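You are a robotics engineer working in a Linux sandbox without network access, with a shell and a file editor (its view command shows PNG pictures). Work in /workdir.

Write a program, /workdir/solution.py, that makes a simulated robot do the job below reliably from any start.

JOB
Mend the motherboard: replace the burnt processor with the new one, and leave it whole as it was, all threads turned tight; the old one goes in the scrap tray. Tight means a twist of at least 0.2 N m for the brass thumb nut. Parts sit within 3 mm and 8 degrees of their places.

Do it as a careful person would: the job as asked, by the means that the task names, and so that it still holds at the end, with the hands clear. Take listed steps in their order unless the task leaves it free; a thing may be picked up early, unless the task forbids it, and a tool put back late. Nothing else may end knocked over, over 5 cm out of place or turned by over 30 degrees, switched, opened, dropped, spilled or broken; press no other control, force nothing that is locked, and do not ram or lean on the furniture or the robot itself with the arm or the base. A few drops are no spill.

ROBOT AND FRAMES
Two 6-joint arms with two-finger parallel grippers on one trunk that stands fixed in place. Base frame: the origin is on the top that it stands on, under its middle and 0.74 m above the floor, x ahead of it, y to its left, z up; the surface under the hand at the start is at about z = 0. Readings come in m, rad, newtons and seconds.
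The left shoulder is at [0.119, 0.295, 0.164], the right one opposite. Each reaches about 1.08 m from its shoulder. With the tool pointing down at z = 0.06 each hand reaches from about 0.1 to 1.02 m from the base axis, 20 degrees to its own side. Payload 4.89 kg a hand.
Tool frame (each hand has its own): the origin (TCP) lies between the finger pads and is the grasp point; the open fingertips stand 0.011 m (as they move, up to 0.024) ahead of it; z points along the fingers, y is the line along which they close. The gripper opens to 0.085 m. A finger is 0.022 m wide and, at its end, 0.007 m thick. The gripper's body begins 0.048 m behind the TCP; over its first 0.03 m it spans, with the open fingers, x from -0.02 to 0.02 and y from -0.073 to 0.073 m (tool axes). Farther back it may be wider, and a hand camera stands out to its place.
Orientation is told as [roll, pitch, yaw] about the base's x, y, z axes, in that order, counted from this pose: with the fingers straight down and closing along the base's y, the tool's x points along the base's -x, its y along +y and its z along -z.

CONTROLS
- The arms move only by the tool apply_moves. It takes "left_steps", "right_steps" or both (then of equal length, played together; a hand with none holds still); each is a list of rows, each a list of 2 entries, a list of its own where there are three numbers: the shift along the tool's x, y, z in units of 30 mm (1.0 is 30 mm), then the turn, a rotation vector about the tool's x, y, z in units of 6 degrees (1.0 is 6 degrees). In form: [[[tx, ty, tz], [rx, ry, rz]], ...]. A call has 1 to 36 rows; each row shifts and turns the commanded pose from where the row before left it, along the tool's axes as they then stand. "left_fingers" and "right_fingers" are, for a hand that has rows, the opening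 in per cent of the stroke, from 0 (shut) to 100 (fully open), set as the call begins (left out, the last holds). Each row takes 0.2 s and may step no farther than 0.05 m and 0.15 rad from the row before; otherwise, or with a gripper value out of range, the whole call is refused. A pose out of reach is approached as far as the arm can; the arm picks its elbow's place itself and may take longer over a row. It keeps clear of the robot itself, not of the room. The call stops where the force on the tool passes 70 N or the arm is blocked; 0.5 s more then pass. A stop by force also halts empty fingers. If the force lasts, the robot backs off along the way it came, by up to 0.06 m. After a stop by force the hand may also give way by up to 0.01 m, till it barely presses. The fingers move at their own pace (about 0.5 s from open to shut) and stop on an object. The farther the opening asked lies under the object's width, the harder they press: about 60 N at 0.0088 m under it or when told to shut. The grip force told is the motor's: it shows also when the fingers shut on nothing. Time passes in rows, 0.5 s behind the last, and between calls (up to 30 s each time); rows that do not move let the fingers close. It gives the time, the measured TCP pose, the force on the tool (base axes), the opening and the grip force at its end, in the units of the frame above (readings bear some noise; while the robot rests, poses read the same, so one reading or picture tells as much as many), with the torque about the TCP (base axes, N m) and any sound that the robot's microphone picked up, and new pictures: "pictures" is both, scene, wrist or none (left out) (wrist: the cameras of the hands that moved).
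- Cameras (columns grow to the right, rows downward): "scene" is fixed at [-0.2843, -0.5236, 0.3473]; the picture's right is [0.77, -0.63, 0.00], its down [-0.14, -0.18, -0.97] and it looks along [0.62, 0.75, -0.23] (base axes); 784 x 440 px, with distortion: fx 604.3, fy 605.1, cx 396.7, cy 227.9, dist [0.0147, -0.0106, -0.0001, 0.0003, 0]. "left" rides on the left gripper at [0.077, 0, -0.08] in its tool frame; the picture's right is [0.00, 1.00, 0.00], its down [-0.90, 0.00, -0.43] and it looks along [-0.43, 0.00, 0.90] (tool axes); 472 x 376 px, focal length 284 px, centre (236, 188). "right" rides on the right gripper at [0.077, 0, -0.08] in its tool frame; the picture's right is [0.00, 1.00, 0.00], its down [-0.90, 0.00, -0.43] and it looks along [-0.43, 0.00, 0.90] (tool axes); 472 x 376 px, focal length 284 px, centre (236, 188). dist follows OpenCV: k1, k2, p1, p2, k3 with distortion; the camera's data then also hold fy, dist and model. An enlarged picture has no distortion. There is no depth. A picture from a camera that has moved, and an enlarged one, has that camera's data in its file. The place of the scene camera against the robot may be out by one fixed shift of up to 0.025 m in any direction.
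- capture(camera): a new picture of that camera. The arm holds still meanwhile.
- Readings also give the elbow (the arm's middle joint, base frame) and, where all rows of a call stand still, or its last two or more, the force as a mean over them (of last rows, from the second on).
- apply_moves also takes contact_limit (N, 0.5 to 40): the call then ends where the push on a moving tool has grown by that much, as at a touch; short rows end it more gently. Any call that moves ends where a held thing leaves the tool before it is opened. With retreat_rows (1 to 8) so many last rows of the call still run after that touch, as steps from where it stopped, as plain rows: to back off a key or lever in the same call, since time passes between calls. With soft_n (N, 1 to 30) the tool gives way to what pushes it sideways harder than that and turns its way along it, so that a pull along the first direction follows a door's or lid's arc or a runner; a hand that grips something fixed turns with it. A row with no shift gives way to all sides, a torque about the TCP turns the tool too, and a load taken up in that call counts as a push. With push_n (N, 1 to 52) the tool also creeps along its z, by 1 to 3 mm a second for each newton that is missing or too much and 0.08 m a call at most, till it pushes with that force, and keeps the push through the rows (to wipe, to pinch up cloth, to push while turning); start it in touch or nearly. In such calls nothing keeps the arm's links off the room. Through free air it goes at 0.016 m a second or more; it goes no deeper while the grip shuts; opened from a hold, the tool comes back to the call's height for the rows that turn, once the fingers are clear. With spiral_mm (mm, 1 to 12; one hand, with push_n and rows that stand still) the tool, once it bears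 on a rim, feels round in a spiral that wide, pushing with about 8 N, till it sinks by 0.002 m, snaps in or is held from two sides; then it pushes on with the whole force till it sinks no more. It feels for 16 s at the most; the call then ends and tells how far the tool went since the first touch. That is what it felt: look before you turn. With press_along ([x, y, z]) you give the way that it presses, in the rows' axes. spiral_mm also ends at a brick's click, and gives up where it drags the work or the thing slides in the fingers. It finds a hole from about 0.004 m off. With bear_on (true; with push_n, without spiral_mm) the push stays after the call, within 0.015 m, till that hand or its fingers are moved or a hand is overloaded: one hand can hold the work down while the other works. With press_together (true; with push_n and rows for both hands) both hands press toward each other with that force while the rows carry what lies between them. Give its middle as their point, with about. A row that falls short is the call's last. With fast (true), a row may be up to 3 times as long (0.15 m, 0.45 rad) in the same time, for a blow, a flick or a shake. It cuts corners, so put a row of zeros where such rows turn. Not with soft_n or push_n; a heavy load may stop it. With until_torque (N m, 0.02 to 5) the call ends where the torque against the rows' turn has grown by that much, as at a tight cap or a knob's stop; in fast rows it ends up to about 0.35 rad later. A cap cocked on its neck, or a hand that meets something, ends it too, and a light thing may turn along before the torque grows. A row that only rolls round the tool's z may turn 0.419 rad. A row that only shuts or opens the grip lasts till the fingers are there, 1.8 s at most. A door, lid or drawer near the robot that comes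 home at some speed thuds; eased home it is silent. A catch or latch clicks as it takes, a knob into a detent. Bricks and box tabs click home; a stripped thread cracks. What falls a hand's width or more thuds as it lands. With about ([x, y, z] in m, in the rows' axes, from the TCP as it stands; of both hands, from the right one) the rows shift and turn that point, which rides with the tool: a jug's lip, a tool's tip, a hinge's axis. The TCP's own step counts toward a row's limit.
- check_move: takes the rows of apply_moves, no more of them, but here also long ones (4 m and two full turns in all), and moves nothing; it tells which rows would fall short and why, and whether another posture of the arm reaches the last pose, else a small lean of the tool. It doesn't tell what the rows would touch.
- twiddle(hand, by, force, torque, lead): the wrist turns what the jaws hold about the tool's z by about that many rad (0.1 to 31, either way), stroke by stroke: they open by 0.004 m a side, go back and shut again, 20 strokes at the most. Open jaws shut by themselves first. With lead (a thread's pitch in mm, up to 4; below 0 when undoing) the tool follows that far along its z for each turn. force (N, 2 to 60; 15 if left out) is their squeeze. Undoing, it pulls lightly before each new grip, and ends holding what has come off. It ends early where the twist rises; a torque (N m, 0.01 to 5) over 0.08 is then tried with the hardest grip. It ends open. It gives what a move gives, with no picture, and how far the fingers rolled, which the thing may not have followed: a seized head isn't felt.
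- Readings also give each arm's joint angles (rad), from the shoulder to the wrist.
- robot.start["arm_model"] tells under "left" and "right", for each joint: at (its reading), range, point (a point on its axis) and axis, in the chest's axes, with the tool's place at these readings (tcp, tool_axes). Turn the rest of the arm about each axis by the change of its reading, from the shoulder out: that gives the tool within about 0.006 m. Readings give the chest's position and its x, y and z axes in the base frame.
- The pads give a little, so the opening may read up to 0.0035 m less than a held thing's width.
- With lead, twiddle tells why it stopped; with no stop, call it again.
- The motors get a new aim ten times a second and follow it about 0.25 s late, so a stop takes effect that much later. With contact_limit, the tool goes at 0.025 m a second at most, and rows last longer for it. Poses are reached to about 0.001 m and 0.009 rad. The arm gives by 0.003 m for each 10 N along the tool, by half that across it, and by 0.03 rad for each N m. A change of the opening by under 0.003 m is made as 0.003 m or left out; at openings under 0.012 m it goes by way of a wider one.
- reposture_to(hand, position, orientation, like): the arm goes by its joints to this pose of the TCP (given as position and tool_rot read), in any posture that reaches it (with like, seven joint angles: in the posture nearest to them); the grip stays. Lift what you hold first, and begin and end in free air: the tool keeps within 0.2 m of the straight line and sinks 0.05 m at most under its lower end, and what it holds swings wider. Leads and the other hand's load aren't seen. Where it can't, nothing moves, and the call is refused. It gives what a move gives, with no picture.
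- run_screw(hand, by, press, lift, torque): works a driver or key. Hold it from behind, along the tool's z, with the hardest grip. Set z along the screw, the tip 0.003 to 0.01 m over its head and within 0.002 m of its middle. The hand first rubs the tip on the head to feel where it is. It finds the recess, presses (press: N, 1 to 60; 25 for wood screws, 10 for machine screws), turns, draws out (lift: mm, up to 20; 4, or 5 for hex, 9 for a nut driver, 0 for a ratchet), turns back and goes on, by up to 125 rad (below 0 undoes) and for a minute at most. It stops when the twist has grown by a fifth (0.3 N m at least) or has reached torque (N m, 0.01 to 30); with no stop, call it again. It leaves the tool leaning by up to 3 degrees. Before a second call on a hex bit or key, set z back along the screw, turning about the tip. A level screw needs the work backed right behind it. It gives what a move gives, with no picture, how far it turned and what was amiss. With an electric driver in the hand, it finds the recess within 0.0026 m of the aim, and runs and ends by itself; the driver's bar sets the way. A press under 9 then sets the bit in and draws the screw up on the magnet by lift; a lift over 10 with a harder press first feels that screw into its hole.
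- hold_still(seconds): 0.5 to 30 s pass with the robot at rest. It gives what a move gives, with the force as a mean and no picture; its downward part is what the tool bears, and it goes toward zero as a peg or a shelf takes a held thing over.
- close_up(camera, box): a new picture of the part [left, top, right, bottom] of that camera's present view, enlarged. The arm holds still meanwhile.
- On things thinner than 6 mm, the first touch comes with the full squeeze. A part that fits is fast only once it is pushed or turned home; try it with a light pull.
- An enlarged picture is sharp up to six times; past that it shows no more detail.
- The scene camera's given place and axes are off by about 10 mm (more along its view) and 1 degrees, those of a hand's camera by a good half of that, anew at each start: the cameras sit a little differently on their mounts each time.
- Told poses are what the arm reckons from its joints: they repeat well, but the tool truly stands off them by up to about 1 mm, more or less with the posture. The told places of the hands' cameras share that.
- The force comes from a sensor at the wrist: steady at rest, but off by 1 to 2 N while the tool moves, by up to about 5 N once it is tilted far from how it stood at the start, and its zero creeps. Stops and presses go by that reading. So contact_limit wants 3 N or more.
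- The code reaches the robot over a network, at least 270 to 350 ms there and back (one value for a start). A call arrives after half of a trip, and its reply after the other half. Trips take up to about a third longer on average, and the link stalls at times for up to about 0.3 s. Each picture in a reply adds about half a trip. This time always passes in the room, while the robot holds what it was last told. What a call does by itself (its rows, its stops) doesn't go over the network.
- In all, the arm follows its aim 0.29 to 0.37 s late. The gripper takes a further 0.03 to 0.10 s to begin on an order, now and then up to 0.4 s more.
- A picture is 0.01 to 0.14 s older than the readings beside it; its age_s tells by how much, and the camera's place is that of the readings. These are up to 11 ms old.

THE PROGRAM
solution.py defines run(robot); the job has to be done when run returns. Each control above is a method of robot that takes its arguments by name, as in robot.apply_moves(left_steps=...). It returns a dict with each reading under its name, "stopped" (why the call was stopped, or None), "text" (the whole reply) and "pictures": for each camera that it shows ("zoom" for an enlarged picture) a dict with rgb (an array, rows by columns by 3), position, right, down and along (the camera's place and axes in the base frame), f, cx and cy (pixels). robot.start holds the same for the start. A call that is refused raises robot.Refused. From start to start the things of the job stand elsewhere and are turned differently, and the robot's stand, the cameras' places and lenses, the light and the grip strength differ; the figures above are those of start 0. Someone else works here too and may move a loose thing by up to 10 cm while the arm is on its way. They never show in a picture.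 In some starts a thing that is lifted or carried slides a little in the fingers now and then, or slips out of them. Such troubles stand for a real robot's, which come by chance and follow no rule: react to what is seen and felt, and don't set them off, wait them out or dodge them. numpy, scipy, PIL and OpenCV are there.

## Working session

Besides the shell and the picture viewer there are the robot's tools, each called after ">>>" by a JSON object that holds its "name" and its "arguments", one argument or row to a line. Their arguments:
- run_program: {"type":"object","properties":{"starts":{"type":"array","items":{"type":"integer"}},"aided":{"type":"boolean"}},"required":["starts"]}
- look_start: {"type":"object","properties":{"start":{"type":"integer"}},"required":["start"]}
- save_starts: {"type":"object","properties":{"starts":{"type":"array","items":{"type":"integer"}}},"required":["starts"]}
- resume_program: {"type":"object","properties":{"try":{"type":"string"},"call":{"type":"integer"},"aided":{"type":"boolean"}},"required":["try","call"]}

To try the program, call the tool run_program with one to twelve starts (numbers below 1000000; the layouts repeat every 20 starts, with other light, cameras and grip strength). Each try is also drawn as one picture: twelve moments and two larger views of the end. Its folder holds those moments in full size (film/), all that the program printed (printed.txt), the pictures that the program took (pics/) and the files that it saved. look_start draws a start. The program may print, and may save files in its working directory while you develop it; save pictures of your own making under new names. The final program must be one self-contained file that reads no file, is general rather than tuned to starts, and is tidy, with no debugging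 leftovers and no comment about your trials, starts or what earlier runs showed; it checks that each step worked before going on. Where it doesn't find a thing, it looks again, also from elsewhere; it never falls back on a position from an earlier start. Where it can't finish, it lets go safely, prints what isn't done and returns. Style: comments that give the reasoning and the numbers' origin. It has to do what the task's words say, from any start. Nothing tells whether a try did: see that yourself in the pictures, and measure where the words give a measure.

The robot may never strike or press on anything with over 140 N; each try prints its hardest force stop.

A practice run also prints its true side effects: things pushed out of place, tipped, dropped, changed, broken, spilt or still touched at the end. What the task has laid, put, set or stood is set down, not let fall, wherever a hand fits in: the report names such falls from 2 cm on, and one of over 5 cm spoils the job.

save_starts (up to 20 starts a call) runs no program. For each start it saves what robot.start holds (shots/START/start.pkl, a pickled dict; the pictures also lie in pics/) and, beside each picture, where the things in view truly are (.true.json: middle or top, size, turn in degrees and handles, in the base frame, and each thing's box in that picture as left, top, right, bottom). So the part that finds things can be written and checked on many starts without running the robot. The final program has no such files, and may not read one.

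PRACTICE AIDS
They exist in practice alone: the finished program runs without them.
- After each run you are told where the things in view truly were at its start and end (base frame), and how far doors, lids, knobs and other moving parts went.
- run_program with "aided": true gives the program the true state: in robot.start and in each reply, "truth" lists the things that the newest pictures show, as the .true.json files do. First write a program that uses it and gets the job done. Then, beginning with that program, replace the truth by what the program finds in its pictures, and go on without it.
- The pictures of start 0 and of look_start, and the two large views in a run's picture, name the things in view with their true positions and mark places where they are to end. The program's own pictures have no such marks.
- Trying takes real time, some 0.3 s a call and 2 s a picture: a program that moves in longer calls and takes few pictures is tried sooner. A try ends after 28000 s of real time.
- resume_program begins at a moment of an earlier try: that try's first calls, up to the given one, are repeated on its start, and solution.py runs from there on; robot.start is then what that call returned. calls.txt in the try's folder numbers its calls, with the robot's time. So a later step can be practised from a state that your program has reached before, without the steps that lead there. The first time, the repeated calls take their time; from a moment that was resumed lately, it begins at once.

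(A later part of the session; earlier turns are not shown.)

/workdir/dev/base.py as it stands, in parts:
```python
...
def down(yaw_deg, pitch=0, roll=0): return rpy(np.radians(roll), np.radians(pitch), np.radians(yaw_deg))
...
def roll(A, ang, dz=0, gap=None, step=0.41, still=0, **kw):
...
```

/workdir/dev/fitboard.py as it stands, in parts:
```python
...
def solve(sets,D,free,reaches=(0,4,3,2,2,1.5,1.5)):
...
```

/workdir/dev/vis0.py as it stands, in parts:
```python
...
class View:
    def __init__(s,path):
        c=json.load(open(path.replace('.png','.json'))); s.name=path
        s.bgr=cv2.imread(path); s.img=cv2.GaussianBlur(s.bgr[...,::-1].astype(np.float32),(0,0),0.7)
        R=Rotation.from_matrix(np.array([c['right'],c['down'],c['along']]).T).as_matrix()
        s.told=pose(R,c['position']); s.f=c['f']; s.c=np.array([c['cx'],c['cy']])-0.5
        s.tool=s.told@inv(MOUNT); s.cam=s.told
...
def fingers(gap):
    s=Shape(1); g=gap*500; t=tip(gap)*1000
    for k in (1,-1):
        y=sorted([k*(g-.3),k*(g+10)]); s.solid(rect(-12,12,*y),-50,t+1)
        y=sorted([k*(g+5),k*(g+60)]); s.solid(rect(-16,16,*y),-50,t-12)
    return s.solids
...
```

```bash
cd /workdir; cat > src/a_geometry.py <<'E'
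"""Replace a motherboard's burnt processor.

The right arm does the work and sees through its wrist camera; the left one stays out of the way.
The order is the leaflet's: fan, thumb nuts, clamp bar and heat sink come off and wait on the bench,
the burnt processor goes to the scrap tray, and the new one and the cooler go on in reverse.

Every pose comes from fitting a wire model of the thing to a picture. Loose things are looked at
right before they are gripped (somebody may have moved them), and again in the hand right before
they are put in (they may have slid). Lengths are in m, those of the models in mm.
"""
from itertools import product

import cv2
import numpy as np
from scipy import ndimage
from scipy.spatial.transform import Rotation

MM = 0.001
DEG = np.pi / 180
inv = np.linalg.inv


class Trouble(Exception):
    """A step has failed in every way that the program knows."""


# ---------------------------------------------------------------------------- poses (4 x 4)

def pose(axes=np.eye(3), place=(0, 0, 0)):
    result = np.eye(4)
    result[:3, :3], result[:3, 3] = axes, place
    return result


def twist(six):
    """The pose of a shift (first three numbers) and a rotation vector (last three)."""
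    return pose(Rotation.from_rotvec(np.array(six[3:6], float)).as_matrix(), six[:3])


def shift(x=0.0, y=0.0, z=0.0):
    return pose(place=(x, y, z))


def turn(x=0.0, y=0.0, z=0.0):
    return twist([0, 0, 0, x, y, z])


def apply(frame, points):
    return np.asarray(points) @ frame[:3, :3].T + frame[:3, 3]


def rotation_vector(frame):
    return Rotation.from_matrix(frame[:3, :3]).as_rotvec()


def yaw_of(frame):
    return np.arctan2(frame[1, 0] - frame[0, 1], frame[0, 0] + frame[1, 1])


def tilt_of(frame):
    return np.arccos(np.clip(frame[2, 2], -1, 1))


def wrap(angle, period=2 * np.pi):
    return (angle + period / 2) % period - period / 2


def distance(a, b):
    """Level distance between two poses."""
    return np.linalg.norm(a[:2, 3] - b[:2, 3])


def span(reach, step):
    """Even steps from -reach to reach, through zero."""
    count = int(reach / step + 1e-6)
    return np.arange(-count, count + 1) * step


def lattice(*axes):
    return np.stack(np.meshgrid(*axes, indexing='ij'), -1).reshape(-1, len(axes))


DOWN = pose(np.diag([-1.0, 1.0, -1.0]))     # the tool at orientation [0, 0, 0]


def upright(x, y, z, yaw):
    """A tool pose with the fingers straight down."""
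    return shift(x, y, z) @ turn(z=yaw) @ DOWN


def tip_lead(gap):
    """How far the fingertips stand ahead of the TCP. They swing on 57 mm links, which
    gives the data sheet's 11 mm when open and 24 mm when shut."""
    return np.sqrt(0.05715 ** 2 - (gap / 2 - 0.0058) ** 2) - 0.0328


E
cat > src/b_shapes.py <<'E'
# ---------------------------------------------------------------------------- models

COLOURS = ('bench', 'green', 'red', 'pink', 'gold', 'brown', 'grey', 'light', 'dark')


def rectangle(x0, x1, y0, y1):
    return np.array([[x0, y0], [x1, y0], [x1, y1], [x0, y1]], float)


def box(half_x, half_y):
    return rectangle(-half_x, half_x, -half_y, half_y)


def circle(radius, x=0.0, y=0.0, count=24):
    angle = (np.arange(count) + 0.5) * 2 * np.pi / count
    return np.c_[x + radius * np.cos(angle), y + radius * np.sin(angle)] / 1.0


def rounded(x0, x1, y0, y1, radius):
    """A rectangle with round corners."""
    centres = rectangle(x0 + radius, x1 - radius, y0 + radius, y1 - radius)[[2, 3, 0, 1]]
    return np.repeat(centres, 4, axis=0) + circle(radius, count=16)


def along(outline, step):
    """Points about a step apart on a closed outline, and its direction at each."""
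    points, directions = [], []
    for a, b in zip(outline, np.roll(outline, -1, axis=0)):
        length = np.linalg.norm(b - a)
        count = max(1, round(length / step))
        points += [a + (b - a) * (k + 0.5) / count for k in range(count)]
        directions += [(b - a) / length] * count
    return np.array(points), np.array(directions)


def prism(outline, z0, z1):
    """A convex, anticlockwise outline drawn up from z0 to z1, as planes (normals, offsets)."""
    side = np.roll(outline, -1, axis=0) - outline
    normals = np.c_[side[:, 1], -side[:, 0]] / np.linalg.norm(side, axis=1)[:, None]
    offsets = np.r_[(normals * outline).sum(1), z1, -z0] * MM
    return np.r_[np.c_[normals, np.zeros(len(side))], [[0, 0, 1], [0, 0, -1]]], offsets


def blocked(points, eye, solids):
    """Which points have one of the solids between them and the eye."""
    result = np.zeros(len(points), bool)
    for normals, offsets in solids:
        rate = (eye - points) @ normals.T
        rate[np.abs(rate) < 1e-12] = 1e-12
        crossing = (offsets - 0.1 * MM - points @ normals.T) / rate
        enters = np.where(rate < 0, crossing, 0).max(1)
        leaves = np.where(rate > 0, crossing, 1).min(1)
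        result |= enters < leaves
    return result


class Shape:
    """What a thing looks like: edges, solids that hide edges, and spots of known colour.
    Its origin is the middle of its foot, with z up and y along the line of the studs."""

    def __init__(self, step):
        self.step = step
        self.solids = []
        self.points, self.directions = np.zeros((0, 3)), np.zeros((0, 3))
        self.spots, self.colours, self.weights = np.zeros((0, 3)), np.zeros(0, int), np.zeros(0)
        self.beside = np.zeros(0, bool)

    def edge(self, outline, z, step=None):
        points, directions = along(outline, step or self.step)
        self.points = np.r_[self.points, np.c_[points, np.full(len(points), z)] * MM]
        self.directions = np.r_[self.directions, np.c_[directions, np.zeros(len(points))]]

    def solid(self, outline, z0, z1):
        self.solids.append(prism(outline, z0, z1))

    def block(self, outline, z0, z1):
        self.solid(outline, z0, z1)
        self.edge(outline, z0)
        self.edge(outline, z1)

    def paint(self, colour, spots, z, weight=1.0, beside=False):
        """The spots have this colour; with a weight below zero they have another."""
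        count = len(spots)
        self.spots = np.r_[self.spots, np.c_[np.array(spots), np.full(count, z)] * MM]
        self.colours = np.r_[self.colours, [COLOURS.index(colour)] * count]
        self.weights = np.r_[self.weights, [weight / count] * count]
        self.beside = np.r_[self.beside, [beside] * count]

    def surround(self, colour, outline, height, step, weight=1.0):
        """The thing's colour ends within this outline, which keeps it from matching larger things."""
        for z in (0, height):
            self.paint(colour, along(outline, step)[0], z, -weight / 2, beside=True)

    def corners(self):
        low, high = self.points.min(0), self.points.max(0)
        return lattice(*zip(low, high))


# The sizes below are measured on the parts, in rectified close-ups.
STUD_Y = 50          # the two studs stand this far to either side of the socket's middle
PCB_TOP = 18.6
GOLD_MARK = np.array([[-30.5, 30.5], [-30.5, 47.5], [-47.5, 30.5]])


def board_shape():
    """The bolted board with its cooler on. The origin lies on the bench under the socket."""
    shape = Shape(4)
    shape.edge(rectangle(-90, 110, -105, 105), 3.9)                     # base plate
    shape.edge(rectangle(-75, 95.1, -85.1, 85.1), PCB_TOP)
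    shape.edge(GOLD_MARK, PCB_TOP, step=2)
    shape.edge(rectangle(-50, 2, -82.2, -72.1), 30)                     # white connector
    shape.edge(circle(9.3), 80.1)                                       # the fan's hub
    shape.solid(rectangle(-75, 95, -85, 85), 17, PCB_TOP)
    shape.solid(rectangle(-50, 2, -82.2, -72.1), PCB_TOP, 30)
    shape.solid(rectangle(72, 97, -50, 75), PCB_TOP, 38)                # ports
    shape.solid(box(27.5, 27.5), PCB_TOP, 80)
    shape.solid(box(7, 59), 55, 98)
    shape.solids.pop()
    for side in (-1, 1):
        shape.solid(circle(13, y=side * STUD_Y, count=12), 55, 80)
        shape.solid(rectangle(-8, 8, *sorted((side * 26, side * 57))), 55, 98)
    shape.paint('green', lattice([-55, -38, 30, 85], [-62, 62, 75]), PCB_TOP)
    shape.paint('bench', along(rectangle(-110, 130, -135, 135), 60)[0], 0, 0.5)
    shape.paint('dark', lattice([-22, 22], [-22, 22]), 80, 0.5)
    shape.paint('light', circle(4, count=4), 80, 0.5)
    shape.paint('light', lattice([-42, -24, -6], [-77]), 30, 0.5)
    shape.paint('gold', [GOLD_MARK.mean(0)], PCB_TOP, 0.2)
    return shape


def fan_shape():
    shape = Shape(3)
    shape.block(box(27.5, 27.5), 0, 12)
    shape.edge(circle(9.3, count=48), 12.1)                             # the hub's white label
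    for side in (-1, 1):
        arm = np.r_[[[-7, 30.5], [7, 30.5]], circle(7, y=STUD_Y, count=20)[:10]] * side
        shape.solid(arm, 14, 30)
        shape.edge(arm, 30, step=2)
        shape.solid(rectangle(-8, 8, *sorted((side * 26, side * 30.5))), 0, 30)
        shape.paint('dark', lattice([-4, 4], side * np.array([33, 42, 52])), 30, 0.5)
    shape.paint('light', np.r_[circle(7, count=6), [[0, 0]]], 12)
    shape.paint('dark', np.r_[lattice([-24, 24], [-24, -18, 18, 24]), circle(10.5, count=8)], 12)
    shape.surround('dark', np.r_[lattice([-13], [50, -50]), lattice([13], [-50, 50])], 30, 200, 0.01)
    shape.paint('dark', lattice([-16, 16], [-52, -42, 42, 52]), 14, -0.5, beside=True)
    return shape


def nut_shape():
    shape = Shape(1.5)
    shape.block(circle(12.8, count=48), 3, 15)                          # mean of the flutes
    shape.edge(circle(3.2, count=16), 15)
    shape.paint('gold', np.r_[circle(11, count=12), circle(6, count=6)], 15)
    shape.surround('gold', circle(16, count=12), 15, 10)
    return shape


def bar_shape():
    shape = Shape(4)
    shape.solid(box(7, 59), 0, 10)
    shape.edge(box(7, 59), 0)
    shape.edge(box(6.8, 58.8), 10, step=2.5)                            # inside its chamfer
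    for side in (-1, 1):
        shape.edge(circle(3.9, y=side * STUD_Y, count=20), 10)
    shape.paint('red', lattice([-4.5, 4.5], [-56, -42, -28, -14, 0, 14, 28, 42, 56]), 10)
    shape.surround('red', box(11, 63), 10, 12)
    return shape


def sink_shape():
    shape = Shape(10)
    shape.solid(box(25, 25), 0, 3)
    fins = np.linspace(-24.2, 24.2, 15)
    for x in fins:
        top = 24 if abs(x) < 8 else 26                                  # the groove for the bar
        fin = rectangle(x - 0.8, x + 0.8, -25, 25)
        shape.solid(fin, 0, top)
        shape.edge(fin, top)
        for _ in range(2):                  # only the fins' short ends fix y, so they count more
            shape.edge(fin, top, step=100)
        shape.paint('light', lattice([x], [-22, 0, 22]), top, 0.5 / len(fins))
    shape.paint('grey', lattice(span(21, 7), span(21, 7)), 25)
    shape.surround('grey', box(29, 29), 26, 12)
    return shape


def processor_shape(colour):
    """The cut, gold corner is at (-x, +y), as it is in the socket."""
    def cut_square(half, cut):
        return np.array([[-half, -half], [half, -half], [half, half],
                         [cut - half, half], [-half, half - cut]])

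    shape = Shape(2)
    shape.block(cut_square(20, 5.5), 0, 2)
    shape.solid(cut_square(18.7, 4.7), 2, 6)
    shape.edge(cut_square(18.7, 4.7), 6)
    shape.edge(np.array([[-18.6, 5.2], [-5.2, 18.6]]), 6)
    band = np.array([[-16, 11], [-13.5, 13.5], [-11, 16]])
    shape.paint('gold', band, 6, 0.5)
    shape.paint(colour, along(box(16, 16), 8)[0][:10], 6)
    shape.paint(colour, lattice([-15.5], [-10, -2]), 6, 0.2)
    shape.surround(colour, box(24, 24), 6, 12, 0.7)
    return shape


def tray_shape():
    shape = Shape(5)
    shape.edge(rounded(-65, 65, -55, 55, 12), 26)
    shape.edge(rounded(-65, 65, -55, 55, 12), 0)
    shape.solid(rounded(-65, 65, -55, 55, 12), 0, 26)
    shape.paint('red', along(box(58, 48), 16)[0], 26)
    shape.surround('red', box(73, 63), 26, 16)
    return shape


def finger_solids(gap):
    """The fingers and their links in the tool's frame, a little oversize."""
    inner, tip = gap / 2 / MM, tip_lead(gap) / MM
    solids = []
    for side in (-1, 1):
        for width, y0, y1, z in ((12, inner - 0.3, inner + 10, tip + 1),
                                 (16, inner + 5, inner + 60, tip - 12),
                                 (20, 4, 70, tip - 48)):
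            solids.append(prism(rectangle(-width, width, *sorted((side * y0, side * y1))), -60, z))
    return solids


E
cat > src/c_vision.py <<'E'
# ---------------------------------------------------------------------------- seeing

def ramp(value, zero, one):
    return np.clip((value - zero) / (one - zero), 0, 1)


def chroma(rgb):
    """log(red / green) and log(green / blue), which shade and exposure hardly change."""
    logs = np.log(rgb + 4)
    return logs[..., :2] - logs[..., 1:]


class View:
    """A picture of the wrist camera with everything needed to measure in it."""

    def __init__(self, picture, tool, gap, mount_error, bench_chroma):
        self.rgb = cv2.GaussianBlur(np.asarray(picture['rgb'], np.float32), (0, 0), 0.7)
        axes = np.array([picture['right'], picture['down'], picture['along']]).T
        self.told = pose(Rotation.from_matrix(axes).as_matrix(), picture['position'])
        self.camera = self.told @ mount_error
        self.focal = picture['f']
        self.centre = np.array([picture['cx'], picture['cy']]) - 0.5     # to array indices
        self.size = np.array(self.rgb.shape[1::-1])
        self.tool, self.gap, self.bench_chroma = tool, gap, bench_chroma
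        self.layers = {}

    def project(self, points):
        """Pixels of points in the camera's frame."""
        return points[..., :2] / np.maximum(points[..., 2:], 1e-3) * self.focal + self.centre

    def pixels(self, points):
        """Pixels of points in the base frame."""
        return self.project(apply(inv(self.camera), points))

    def scale(self, frame):
        """Pixels to the metre at a thing's distance."""
        return self.focal / max((inv(self.camera) @ frame)[2, 3], 0.05)

    def shows(self, points):
        """Which points in the base frame lie in the picture and clear of the fingers."""
        pixels, to_tool = self.pixels(points), inv(self.tool)
        inside = ((pixels > 3) & (pixels < self.size - 4)).all(1)
        inside[inside] = ~blocked(apply(to_tool, points[inside]),
                                  apply(to_tool, self.camera[:3, 3]), finger_solids(self.gap))
        return inside

    def colours(self):
        """How much each pixel has of each of COLOURS, from 0 to 1. The limits lie midway
        between the chromas and brightnesses of the things themselves."""
        if 'colours' not in self.layers:
            both = chroma(self.rgb)
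            red, yellow, level = both[..., 0], both[..., 1], self.rgb.max(2)
            bench = ramp(np.linalg.norm(both - self.bench_chroma, axis=2), 0.2, 0.11)
            plain = ramp(np.hypot(red - 0.04, yellow - 0.06), 0.28, 0.16)
            warm = ramp(red, -0.05, 0.1) * ramp(red, 0.9, 0.65)
            maps = dict(
                bench=bench,
                green=ramp(np.minimum(-red, yellow), 0.08, 0.2),
                red=ramp(red, 0.6, 0.9),
                pink=ramp(red, 0.15, 0.27) * ramp(red, 0.75, 0.6) * ramp(yellow, 0.25, 0.12),
                gold=warm * ramp(yellow, 0.3, 0.6),
                brown=warm * ramp(red + yellow, 0.35, 0.6) * ramp(level, 150, 110),
                grey=plain,
                light=plain * ramp(level, 60, 95),
                dark=plain * ramp(level, 100, 70))
            self.layers['colours'] = np.stack([maps[name] for name in COLOURS], -1)
        return self.layers['colours']

    def evidence(self, blur):
        """Layers for the search: each colour from -1 to 1, then the local edge direction as the
        cosine and sine of twice its angle. All are zero (no evidence) where the fingers are."""
        blur = round(max(blur, 0.5) * 2) / 2
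        if blur not in self.layers:
            gx, gy = (cv2.Sobel(self.rgb, -1, *order) / 4 for order in ((1, 0), (0, 1)))
            xx, yy, xy = (gx * gx).sum(2), (gy * gy).sum(2), (gx * gy).sum(2)
            direction = np.stack([xx - yy, 2 * xy], -1) / (xx + yy + 150)[..., None]
            layers = np.concatenate([2 * self.colours() - 1, direction], -1).astype(np.float32)
            layers *= self.clear_of_fingers()[..., None]
            layers = cv2.GaussianBlur(layers, (0, 0), blur)
            self.layers[blur] = np.pad(layers, ((1, 1), (1, 1), (0, 0)))
        return self.layers[blur]

    def clear_of_fingers(self):
        if 'clear' not in self.layers:
            columns, rows = (np.arange(2, size, 4) for size in self.size)
            rays = (lattice(rows, columns)[:, ::-1] - self.centre) / self.focal
            to_tool = inv(self.tool) @ self.camera
            far = apply(to_tool, np.c_[rays, np.ones(len(rays))])
            clear = ~blocked(far, to_tool[:3, 3], finger_solids(self.gap))
            clear = clear.reshape(len(rows), len(columns)).astype(np.float32)
            self.layers['clear'] = cv2.resize(clear, tuple(map(int, self.size)))
        return self.layers['clear']

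    def outline(self, shape, frame, clip=True):
        """The edge points of a shape that the camera can see, their pixels and edge normals."""
        eye = apply(inv(frame), self.camera[:3, 3])
        seen = ~blocked(shape.points, eye, shape.solids)
        if clip:
            seen &= self.shows(apply(frame, shape.points))
        points = shape.points[seen]
        pixels = self.pixels(apply(frame, points))
        ahead = self.pixels(apply(frame, points + 0.1 * MM * shape.directions[seen])) - pixels
        ahead /= np.linalg.norm(ahead, axis=1)[:, None] + 1e-12
        return points, pixels, ahead[:, ::-1] * [1, -1]

    def match(self, shape, frame, shifts, step):
        """How well the picture agrees with the shape at frame + each shift: colour, edges."""
        layers = self.evidence(0.4 * step * self.scale(frame))
        to_camera = inv(self.camera)
        moved = (shifts @ to_camera[:3, :3].T).astype(np.float32)[:, None]

        def read(points, layer):
            pixels = self.project(apply(to_camera @ frame, points).astype(np.float32) + moved)
            index = np.clip(pixels + 1.5, 0, self.size + 1).astype(np.int32)
            return layers[index[..., 1], index[..., 0], layer]

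        # A spot beside the thing says nothing if the thing itself is before or behind it.
        eye = apply(inv(frame), self.camera[:3, 3])
        behind = shape.spots + shape.beside[:, None] * (shape.spots - eye)
        weights = shape.weights * ~blocked(behind, eye, shape.solids)
        colour = read(shape.spots, shape.colours) @ weights / np.abs(weights).sum()

        points, _, normals = self.outline(shape, frame, clip=False)
        keep = np.unique(np.linspace(0, len(points) - 1, min(120, 2000000 // len(shifts))).astype(int))
        x, y = normals[keep].T
        edges = (read(points[keep], -2) @ (x * x - y * y) + read(points[keep], -1) @ (2 * x * y))
        return colour, edges / len(keep)

    def snap(self, pixels, normals, reach):
        """Offset along each normal to the nearest strong edge, and a weight from 0 to 1."""
        steps = span(np.ceil(reach) + 1.5, 0.5)
        profile = 0
        for aside in (-1.5, 0, 1.5):        # three lines side by side average out the grain
            start = pixels + aside * normals[:, ::-1] * [1, -1]
            line = (start[:, None] + steps[:, None] * normals[:, None]).astype(np.float32)
            profile = profile + cv2.remap(self.rgb, line, None, cv2.INTER_CUBIC,
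                                          borderMode=cv2.BORDER_REPLICATE) / 3
        slope = np.linalg.norm(profile[:, 2:] - profile[:, :-2], axis=2)
        before, here, after, steps = slope[:, :-2], slope[:, 1:-1], slope[:, 2:], steps[2:-2]
        merit = here / (here + 12) * np.exp(-0.5 * (steps / (0.6 * reach)) ** 2)
        merit *= (here >= before) & (here > after)
        best = np.arange(len(pixels)), merit.argmax(1)
        before, here, after = before[best], here[best], after[best]
        vertex = 0.25 * (before - after) / np.minimum(before - 2 * here + after, -1e-6)
        weights = (merit[best] > 0) * here ** 2 / (here ** 2 + 36)
        return steps[best[1]] + np.clip(vertex, -0.25, 0.25), weights


def search(views, shape, frames, shifts, step):
    """Try every frame at every shift (step apart). Gives the best pose and its colour score."""
    best = (-np.inf, None, None)
    for frame in frames:
        colour, edges = np.mean([view.match(shape, frame, shifts, step) for view in views], axis=0)
        total = colour + edges
        k = total.argmax()
        if total[k] > best[0]:
            best = (total[k], shift(*shifts[k]) @ frame, colour[k])
    return best[1:]


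def least_squares(views, shape, place, spread, reach, start=None):
    """Fit numbers x so that the shape's edges fall on those of the pictures.
    place(x, view) gives the shape's pose against view.camera; x has the prior spread about zero.
    Edges are first sought within reach (m). Gives x and the share of edges that were met."""
    x = np.zeros(len(spread)) if start is None else start
    met = 0.0
    for share in (1, 0.8, 0.6, 0.45, 0.35, 0.25, 0.25):
        normal, right, hits = np.diag(1 / spread ** 2), -x / spread ** 2, []
        for view in views:
            frame = place(x, view)
            points, pixels, normals = view.outline(shape, frame)
            if len(points) < 8:
                continue
            scale = view.scale(frame)
            within = max(1.5, share * reach * scale)
            offsets, weights = view.snap(pixels, normals, within)
            error = 0.3 + 0.1 * MM * scale          # of a pixel's edge and of the model
            hits.append(weights * (np.abs(offsets) < 2.5 * error))
            # Neighbouring points err alike, so a picture is worth about 30 independent ones.
            weights = weights / (1 + (offsets / (0.35 * within)) ** 2) * 30 / len(points) / error ** 2
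            slopes = np.array([((view.pixels(apply(place(x + nudge, view), points)) - pixels)
                                * normals).sum(1) / 1e-6 for nudge in 1e-6 * np.eye(len(x))])
            normal += (slopes * weights) @ slopes.T
            right += (slopes * weights) @ offsets
        if not hits:
            return x, 0.0
        x = x + np.linalg.solve(normal, right)
        met = np.concatenate(hits).mean()
    return x, met


def refine(views, shape, frame, spread, axes=np.eye(3), reach=1.5 * MM):
    """Polish a pose; spread says how free it is along and about the given axes."""
    pivot = pose(axes, apply(frame, shape.points.mean(0)))
    rest = inv(pivot) @ frame
    x, met = least_squares(views, shape, lambda x, view: pivot @ twist(x) @ rest, spread, reach)
    return pivot @ twist(x) @ rest, met


# How free a thing is: lying on a level top, or held (in the tool's axes, y between the pads).
RESTING = np.array([5 * MM, 5 * MM, 0.3 * MM, 0.2 * DEG, 0.2 * DEG, 5 * DEG])
HELD = np.array([5 * MM, 1 * MM, 5 * MM, 0.7 * DEG, 5 * DEG, 1.5 * DEG])
LOOSE = np.array([5 * MM, 5 * MM, 5 * MM, 5 * DEG, 5 * DEG, 5 * DEG])


def find_resting(views, shape, guess, reach, turns, step):
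    """A thing at the guess's height, within reach of it and turned by one of turns.
    Gives its pose, its colour score and the share of its edges that were met."""
    frame = guess
    while True:
        frames = [shift(*frame[:3, 3]) @ turn(z=angle) @ pose(frame[:3, :3]) for angle in turns]
        shifts = lattice(span(reach, step), span(reach, step), [0])
        frame, colour = search(views, shape, frames, shifts, step)
        if step < 0.7 * MM:
            break
        pitch = turns[1] - turns[0] if len(turns) > 1 else 0
        turns = span(pitch, pitch / 3) if pitch else turns
        reach, step = 2 * step + 2 * MM, step / 3
    frame, met = refine(views, shape, frame, RESTING)
    return frame, colour, met


def find_held(view, shape, guess):
    """A thing between the pads. It can only have slid or swung in their plane."""
    axes = view.tool[:3, :3]
    frame = guess
    for reach, step, swing in ((15 * MM, 1.5 * MM, 24 * DEG), (2.5 * MM, 0.5 * MM, 6 * DEG)):
        pivot = pose(axes, apply(frame, shape.points.mean(0)))
        frames = [pivot @ turn(y=angle) @ inv(pivot) @ frame for angle in span(swing, swing / 4)]
        shifts = lattice(span(reach, step), span(1 * MM, step), span(reach, step)) @ axes.T
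        frame, colour = search([view], shape, frames, shifts, step)
    frame, met = refine([view], shape, frame, HELD, axes)
    return frame, colour, met


E
cat > dev/lib.py <<'E'
import sys, glob, json, pickle, time
exec(''.join(open('/workdir/src/'+f).read() for f in ('a_geometry.py','b_shapes.py','c_vision.py')))
np.set_printoptions(precision=4,suppress=True,linewidth=170)
MOUNT=pose(np.array([[0,1,0],[-0.9026,0,-0.4305],[-0.4305,0,0.9026]]).T,[0.077,0,-0.08])
def load(path,fix=np.eye(4),gap=.085,bench=(-.22,-.14)):
    c=json.load(open(path.replace('.png','.json'))); c['rgb']=cv2.imread(path)[...,::-1]
    v=View(c,np.eye(4),gap,fix,np.array(bench)); v.tool=v.told@inv(MOUNT); v.raw=c['rgb']; v.name=path; return v
def draw(v,items,sc=1.0,text=''):
    im=cv2.resize(np.clip(255*(np.asarray(v.raw)[...,::-1]/255.)**.7,0,255).astype(np.uint8),None,fx=sc,fy=sc,interpolation=cv2.INTER_CUBIC)
    for shape,T in items:
        for u in v.outline(shape,T)[1]: cv2.circle(im,tuple(np.round(((u+.5)*sc-.5)*16).astype(int)),14,(0,255,255),-1,cv2.LINE_AA,4)
    cv2.putText(im,text,(3,13),0,.45,(255,255,255)); return im
def mont(ims,cols,out='/workdir/pics/m.png'):
    H=max(i.shape[0] for i in ims);W=max(i.shape[1] for i in ims)
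    M=np.zeros(((len(ims)+cols-1)//cols*H,cols*W,3),np.uint8)
    for k,i in enumerate(ims): M[k//cols*H:k//cols*H+i.shape[0],k%cols*W:k%cols*W+i.shape[1]]=i
    cv2.imwrite(out,M)
def six(T): return '%s %s'%(np.round(T[:3,3]*1e3,2),np.round(rotation_vector(T)/DEG,2))
E
cat > dev/t4.py <<'E'
exec(open('dev/lib.py').read())
X,D=pickle.load(open('dev/cal2.pkl','rb')); x=X[4]; B=shift(.165,.05)@twist([x[6],x[7],0,0,0,x[9]])
def V(n,gap=.085): return load(glob.glob('runs/%s_start4/pics/%s_*.png'%tuple(n.split('/')))[0],twist(x[:6]),gap)
fan,nut,bar,sink,old,new=fan_shape(),nut_shape(),bar_shape(),sink_shape(),processor_shape('brown'),processor_shape('grey')
S=lambda z,y=0:B@shift(0,y*MM,z*MM)
al=[(fan,S(68)),(nut,S(65,-50)),(bar,S(55))]
mont([draw(V('004/006'),al,1.33),draw(V('004/010'),al,1.33),draw(V('004/014'),al+[(sink,S(31))],1.33),draw(V('004/021'),al,1.33),draw(V('004/007'),al,1.33),draw(V('008/161'),[(sink,S(31))],1.33),
 draw(V('008/178'),[(old,S(26))],1.33),draw(V('007/143'),[(bar,S(55))],1.33),draw(V('005/039'),al[1:2],1.33)],3)
E
python3 dev/t4.py
```

```text
(no output)
```

View /workdir/pics/m.png

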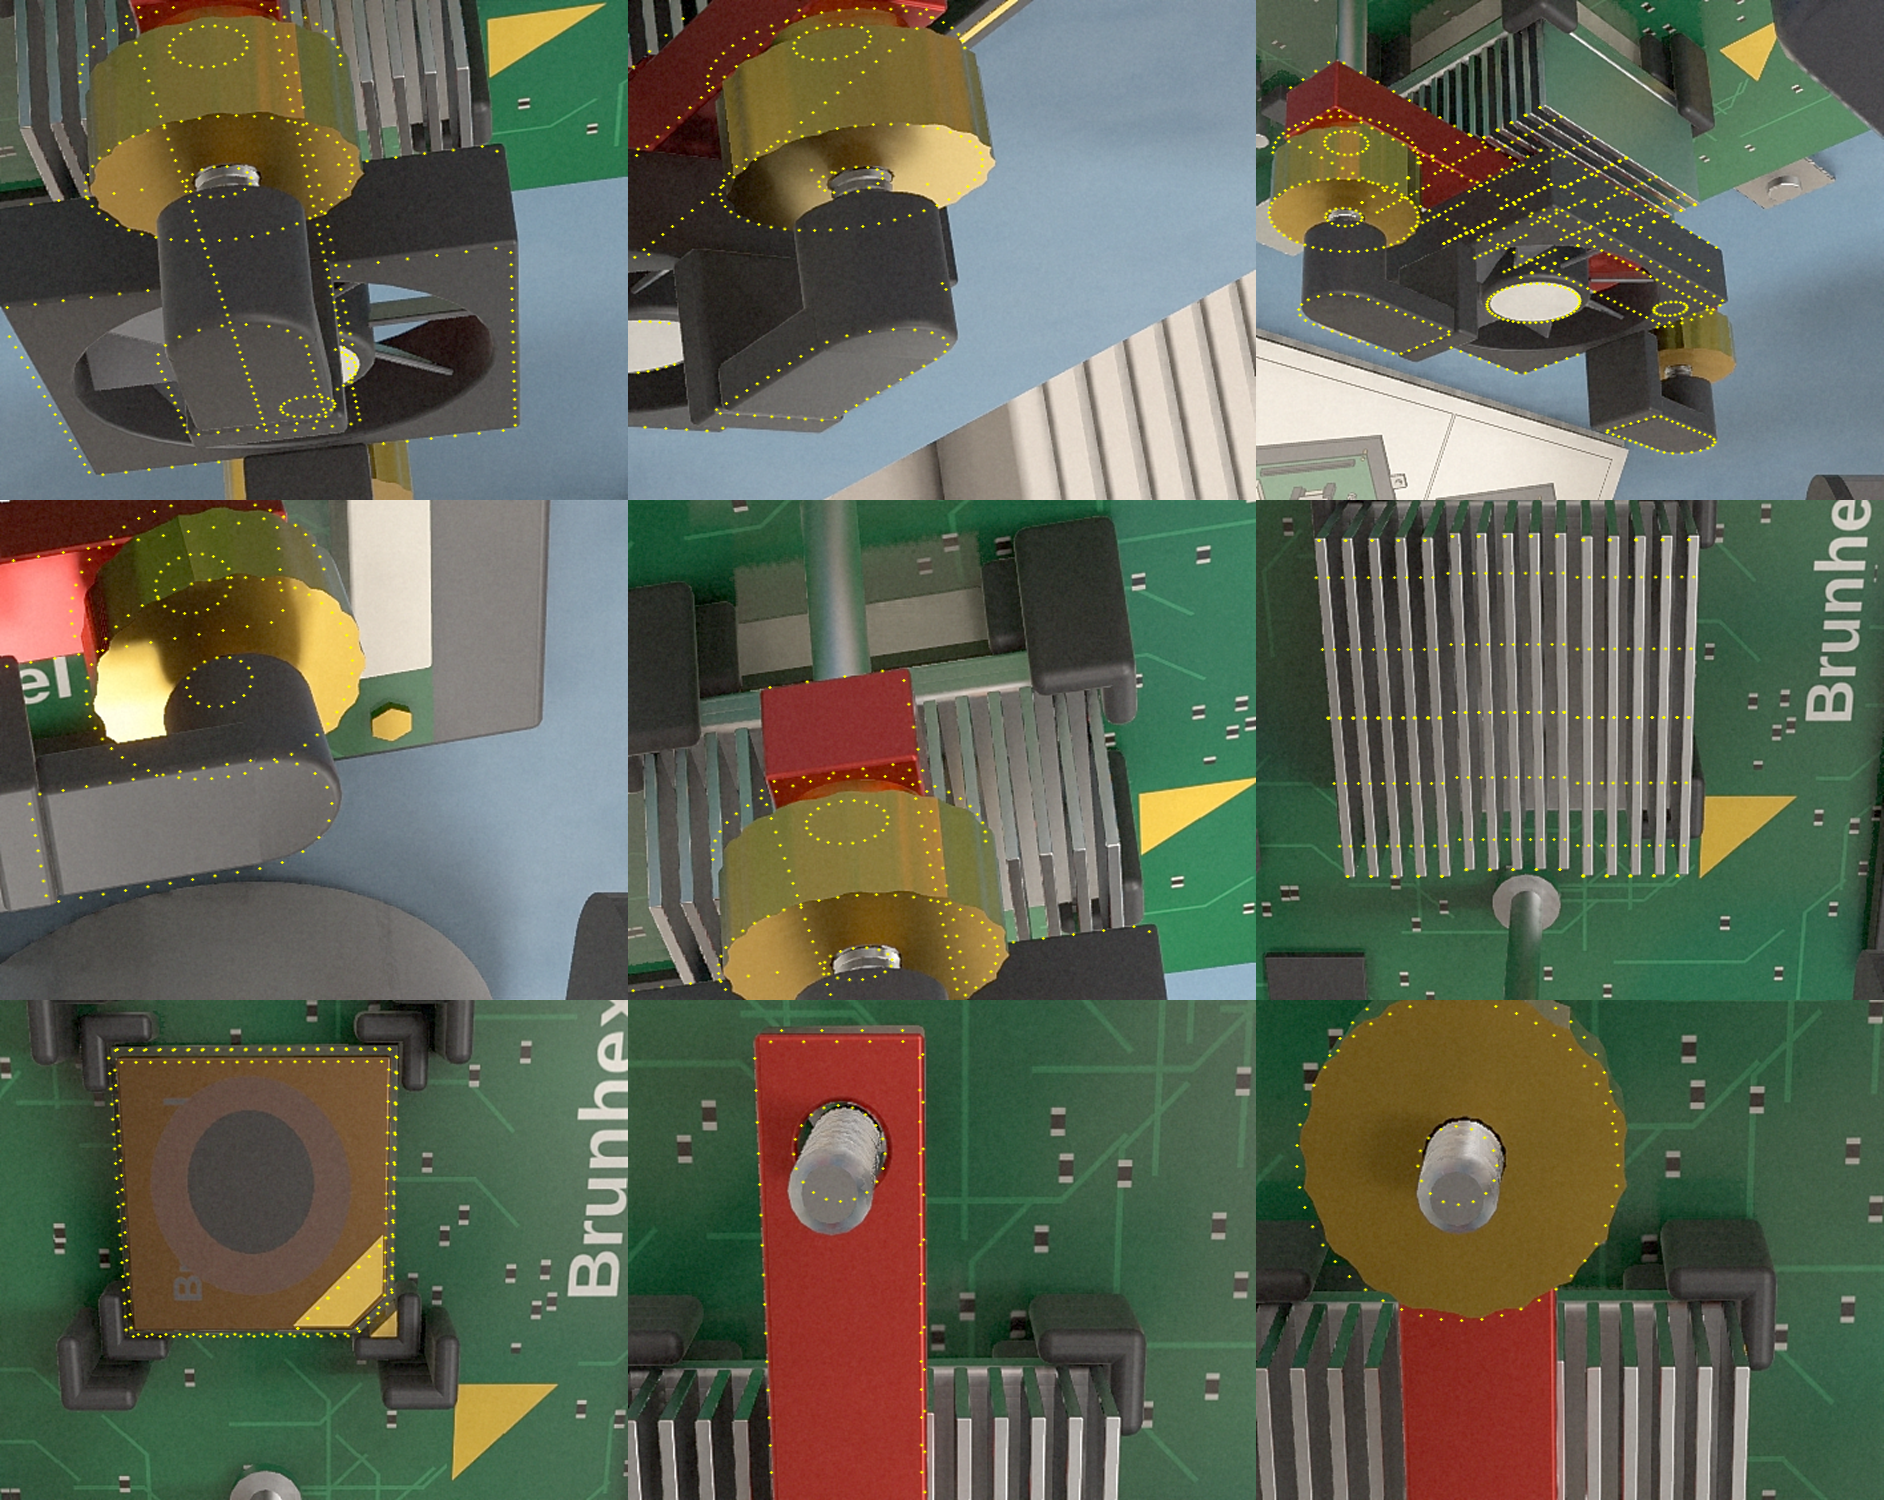

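```bash
cd /workdir; cat > dev/t5.py <<'E'
exec(open('dev/t4.py').read().split('al=[')[0])
rng=np.random.default_rng(1); ims=[]
def ground(v,z):
    d=v.camera[:3,:3]@np.r_[(v.size/2-v.centre)/v.focal,1]; p=v.camera[:3,3]; return p+d*(z-p[2])/d[2]
for n,sh,z in (('005/033',fan,0),('007/089',nut,0),('008/158',bar,0),('008/175',sink,0),('009/214',new,.016),('004/026',new,.016),('008/178',old,.026),('009/239',new,.026),('008/161',sink,.031)):
    v=V(n); t=time.time(); g=ground(v,z+.01); g[2]=z
    T,c,m=find_resting([v],sh,shift(*g),.04,np.array([0.]) if sh is nut else span(np.pi if sh in(old,new) else np.pi/2,10*DEG),.0025)
    print(n,six(T),'col %.2f met %.2f t %.1f'%(c,m,time.time()-t)); ims.append(draw(v,[(sh,T)],1,n))
for n,sh,dz,gap in (('005/023',fan,.021,.055),('007/081',nut,.028,.0256),('007/147',bar,.028,.014),('008/167',sink,.035,.05),('008/183',old,.023,.04),('008/186',old,.023,.04),('009/218',new,.021,.04)):
    v=V(n,gap); G0=v.tool@DOWN@turn(z=-np.pi/2)@shift(z=-dz)
    for k in range(3):
        G=shift(*(v.tool[:3,:3]@(rng.normal(size=3)*[.005,0,.005])))@G0@turn(x=rng.normal()*.15); t=time.time()
        T,c,m=find_held(v,sh,G); print(n,six(inv(G0)@T),'col %.2f met %.2f t %.1f'%(c,m,time.time()-t))
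    ims.append(draw(v,[(sh,T)],1,n))
mont(ims,4)
E
python3 dev/t5.py
```

```text
005/033 [ 448.77 -351.03   -0.11] [-0.03 -0.07  0.16] col 0.91 met 0.90 t 0.4
007/089 [ 420.87 -470.38    0.02] [ 0.04 -0.01  0.  ] col 0.98 met 0.82 t 0.1
008/158 [ 387.78 -341.77    0.11] [ 0.05 -0.04  0.21] col 0.86 met 0.96 t 0.4
008/175 [ 518.73 -471.08    0.34] [ 0.09 -0.03  0.3 ] col 0.86 met 0.99 t 0.6
009/214 [  62.71 -121.72   16.07] [ 0.02 -0.    9.49] col 0.99 met 0.88 t 0.6
004/026 [  62.8  -121.15   16.01] [0.01 0.04 9.51] col 0.98 met 0.88 t 0.6
008/178 [164.87  49.77  25.93] [-0.01  0.01  0.3 ] col 1.00 met 0.79 t 0.6
009/239 [165.04  49.49  25.92] [-0.    0.02  0.11] col 0.80 met 0.83 t 0.6
008/161 [164.53  49.89  31.49] [ 0.14 -0.02  0.55] col 0.77 met 0.98 t 0.6
005/023 [-0.33  4.68 -4.46] [4.96 0.28 0.19] col 0.75 met 0.56 t 0.2
005/023 [-0.22  2.91 -2.57] [ 3.3  -0.12  0.15] col 0.75 met 0.61 t 0.1
005/023 [-0.23  2.49 -2.18] [ 2.7  -0.11  0.17] col 0.73 met 0.61 t 0.1
007/081 [-0.53  0.37 -2.3 ] [ 2.64 -0.39 -0.09] col 0.73 met 0.82 t 0.2
007/081 [-0.52  0.45 -2.41] [ 2.69 -0.42 -0.09] col 0.73 met 0.82 t 0.1
007/081 [-0.53  0.42 -2.33] [ 2.73 -0.4  -0.09] col 0.73 met 0.82 t 0.1
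007/147 [-0.53 -0.93  1.29] [0.51 0.24 0.44] col 0.69 met 0.92 t 0.2
007/147 [-0.53 -0.93  1.27] [0.52 0.24 0.45] col 0.69 met 0.92 t 0.1
007/147 [ 0.19 -2.86 -2.22] [-6.14 -0.49 -0.57] col 0.69 met 0.87 t 0.1
008/167 [ -0.71 -10.29   1.2 ] [0.07 0.02 0.25] col 0.41 met 0.80 t 0.2
008/167 [-0.59 -2.58  1.  ] [-0.79 -0.3   0.24] col 0.51 met 0.93 t 0.2
008/167 [ -0.7  -10.31   1.2 ] [0.04 0.01 0.24] col 0.44 met 0.80 t 0.2
008/183 [-0.19  0.13 -1.5 ] [ 2.07 -0.15  0.17] col 0.75 met 0.75 t 0.2
008/183 [-0.19  0.15 -1.52] [ 2.01 -0.21  0.24] col 0.75 met 0.75 t 0.1
008/183 [-0.43 -0.6  -0.67] [ 0.64 -0.41  0.12] col 0.73 met 0.79 t 0.1
008/186 [-0.45 -0.72 -0.33] [-0.2  -0.51  0.33] col 0.81 met 0.83 t 0.2
008/186 [-0.26 -0.35 -0.75] [ 0.55 -0.58  0.21] col 0.83 met 0.82 t 0.1
008/186 [-0.45 -0.71 -0.35] [-0.17 -0.51  0.33] col 0.81 met 0.83 t 0.1
009/218 [-0.52 -0.63  0.7 ] [ 0.09 -0.28  0.51] col 0.84 met 0.86 t 0.2
009/218 [-0.52 -0.62  0.71] [ 0.06 -0.25  0.48] col 0.82 met 0.86 t 0.1
009/218 [-0.52 -0.62  0.72] [ 0.01 -0.22  0.43] col 0.85 met 0.86 t 0.1
```

View /workdir/pics/m.png

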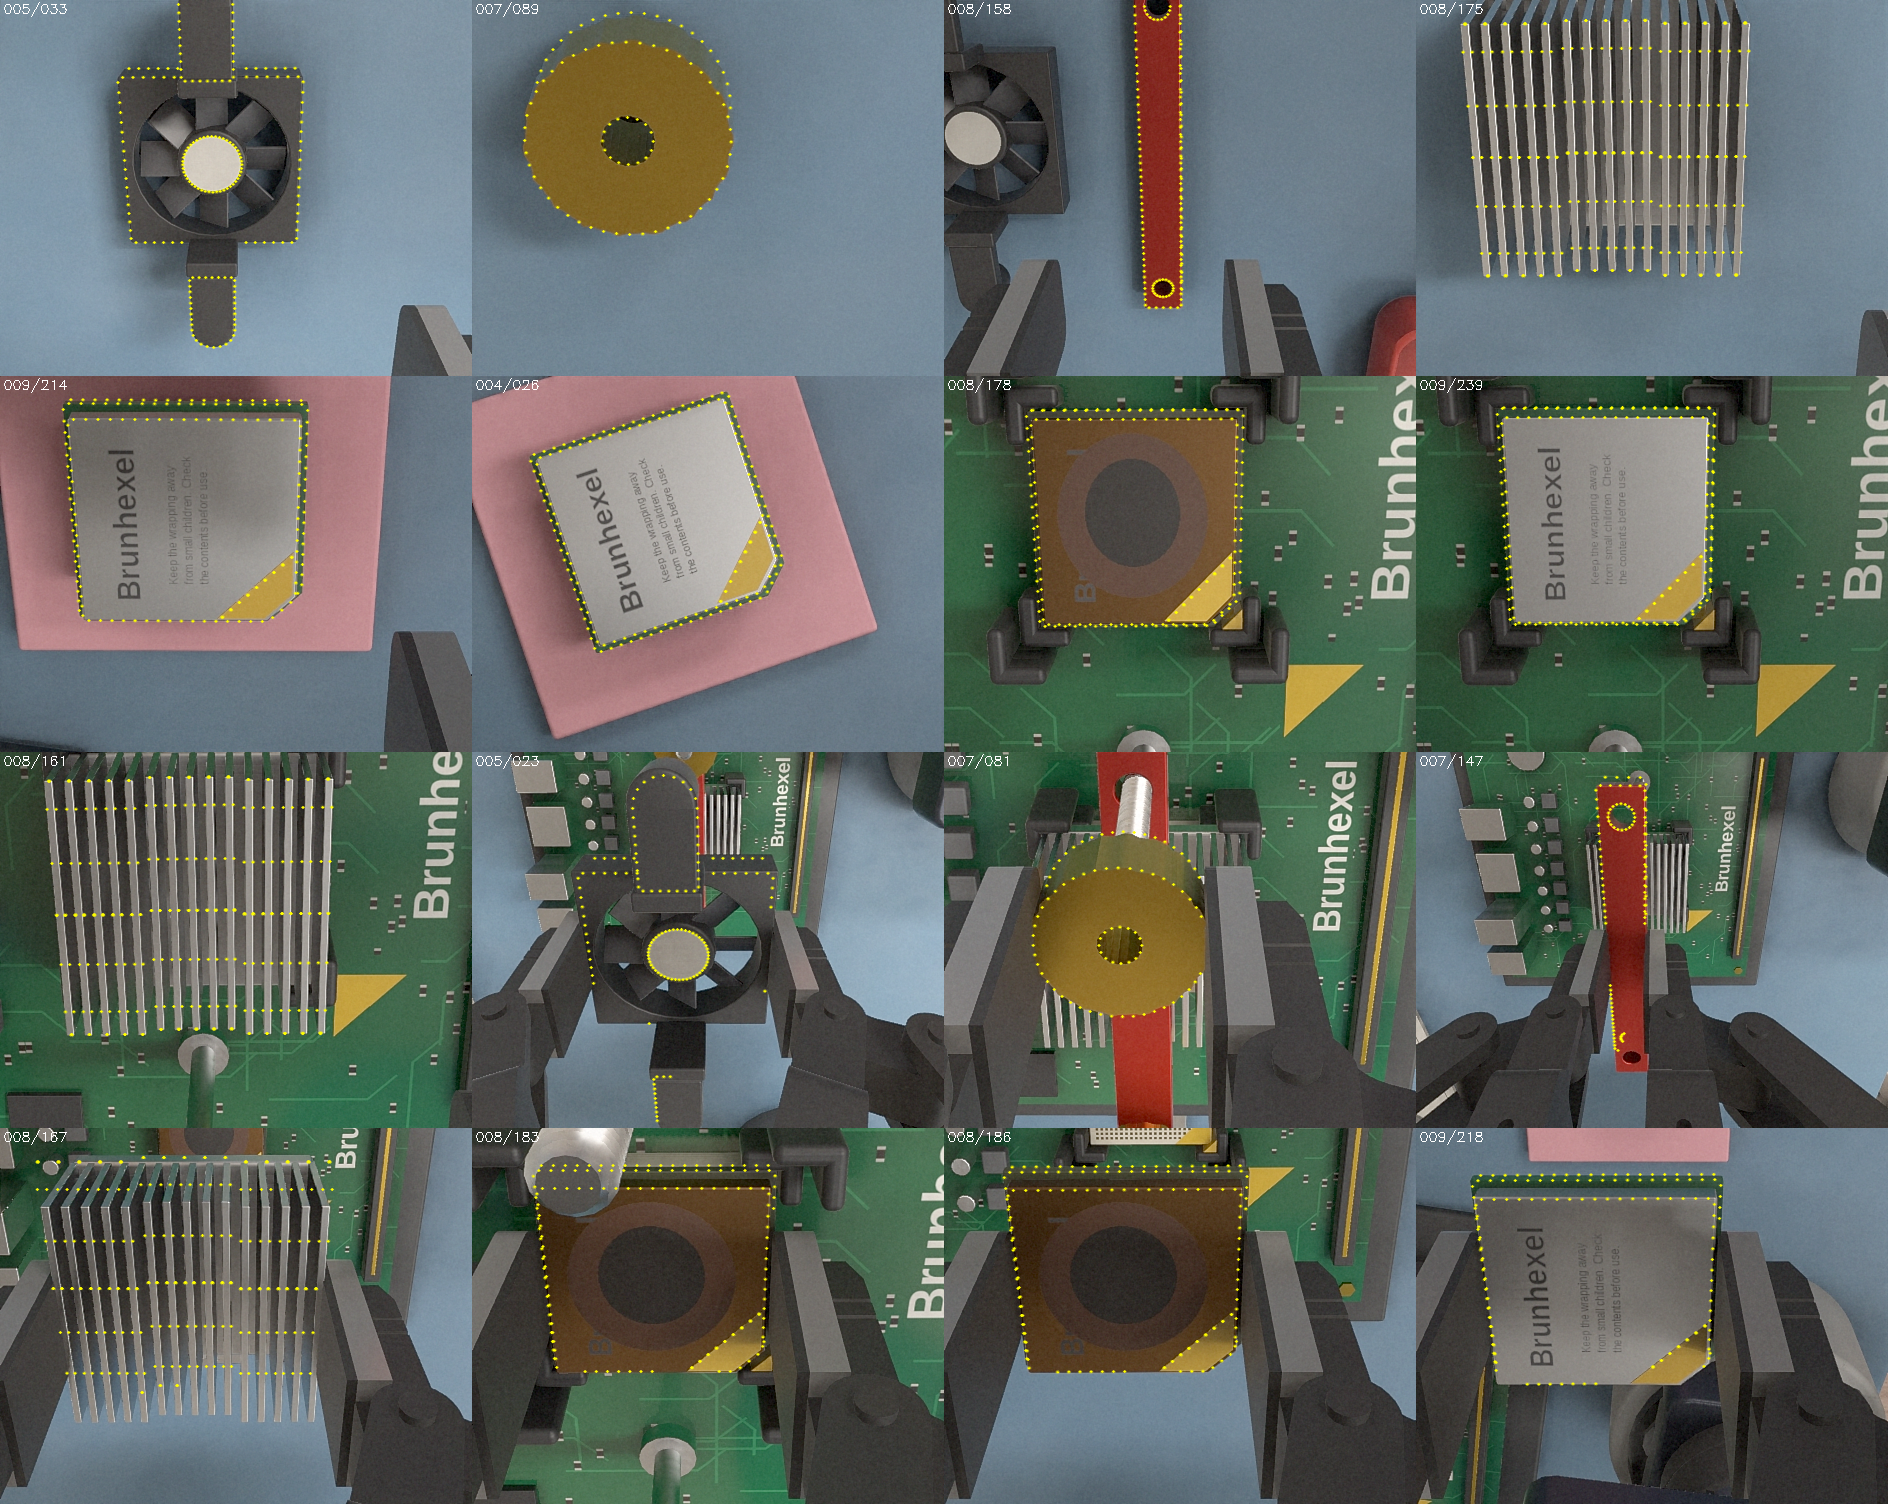

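```bash
cd /workdir; grep -h -A1 twiddle runs/0{05,06,07,09,10}_start4/calls.txt | cut -c1-170 | sort -u | head -20; grep -h -i "twiddle\|rolled" runs/0{05,06,07,09,10}_start4/printed.txt | cut -c1-330 | head; python3 - <<'E'
import pickle,numpy as np
for s in (0,7):
    d=pickle.load(open('shots/%d/start.pkl'%s,'rb'))
    m=d['arm_model']['right']
    print(d['chest position'], [k for k in d.keys()] if s==0 else '')
    print(m if s==0 else '')
E
```

```text
--
299 712.9 s twiddle
300 714.6 s apply_moves
35 86.5 s twiddle
36 86.8 s capture
37 149.2 s twiddle
38 149.6 s capture
59 211.8 s twiddle
60 212.2 s capture
      >> fingers rolled: -6.283 / strokes: 4
fingers rolled: -6.283
{'stopped': None, 'clock': 86.5, 'left_position': [0.5001, 0.3494, 0.3606], 'left_tool_rot': [0.0, -0.002, 0.002], 'left_wrist_force': [0.2, -0.8, -0.2], 'left_mean force': [0.21, -0.69, -0.22], 'left_moment': [0.11, 0.04, 0.02], 'left_finger_gap': 0.0851, 'left_grasp_force': 0.0, 'left_joint angles': [-0.147, -0.159, 0.0, 1.681
      >> fingers rolled: -12.566 / strokes: 6
      >> fingers rolled: -2.618 / strokes: 2 / stopped: it has come off its thread and is still held
      >> fingers rolled: 2.461 / strokes: 3 / stopped: the twist at the wrist rose to the torque asked for
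fingers rolled: 2.461
[0.0001, -0.0, 0.1638] ['stopped', 'text', 'clock', 'left_position', 'left_tool_rot', 'left_wrist_force', 'left_moment', 'left_finger_gap', 'left_grasp_force', 'left_joint angles', 'left_elbow', 'right_position', 'right_tool_rot', 'right_wrist_force', 'right_moment', 'right_finger_gap', 'right_grasp_force', 'right_joint angles', 'right_elbow', 'chest position', 'chest axes', 'pictures', 'arm_model']
{'at': [0.41382, 0.26529, 0.0, 1.27653, 1.54095, 1.57254, 0.41417], 'range': [[-2.96706, 2.96706], [-1.65806, 1.95477], [0.0, 0.0], [0.03491, 2.86234], [-1.15192, 4.76475], [-2.96706, 2.96706], [-3.05433, 3.05433]], 'point': [[0.06, -0.42, 0.0], [0.0045, -0.2936, 0.0], [0.0045, -0.2936, 0.0], [0.1592, -0.3688, 0.4102], [0.518, -0.2112, 0.4215], [0.4669, -0.095, 0.4215], [0.5585, -0.0549, 0.3214]], 'axis': [[0.0, 0.0, 1.0], [-0.4021, 0.9156, 0.0], [0.0, 0.0, 0.0], [-0.4021, 0.9156, 0.0], [0.4021, -0.9156, 0.0], [-0.9156, -0.4021, 0.0009], [-0.0001, -0.0019, -1.0]], 'slides': [False, False, False, False, False, False, False], 'tcp': [0.5585, -0.0552, 0.1794], 'tool_axes': [[-1.0, 0.0004, 0.0001], [0.0004, 1.0, -0.0019], [-0.0001, -0.0019, -1.0]]}
[0.0, -0.0, 0.1641] 
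```

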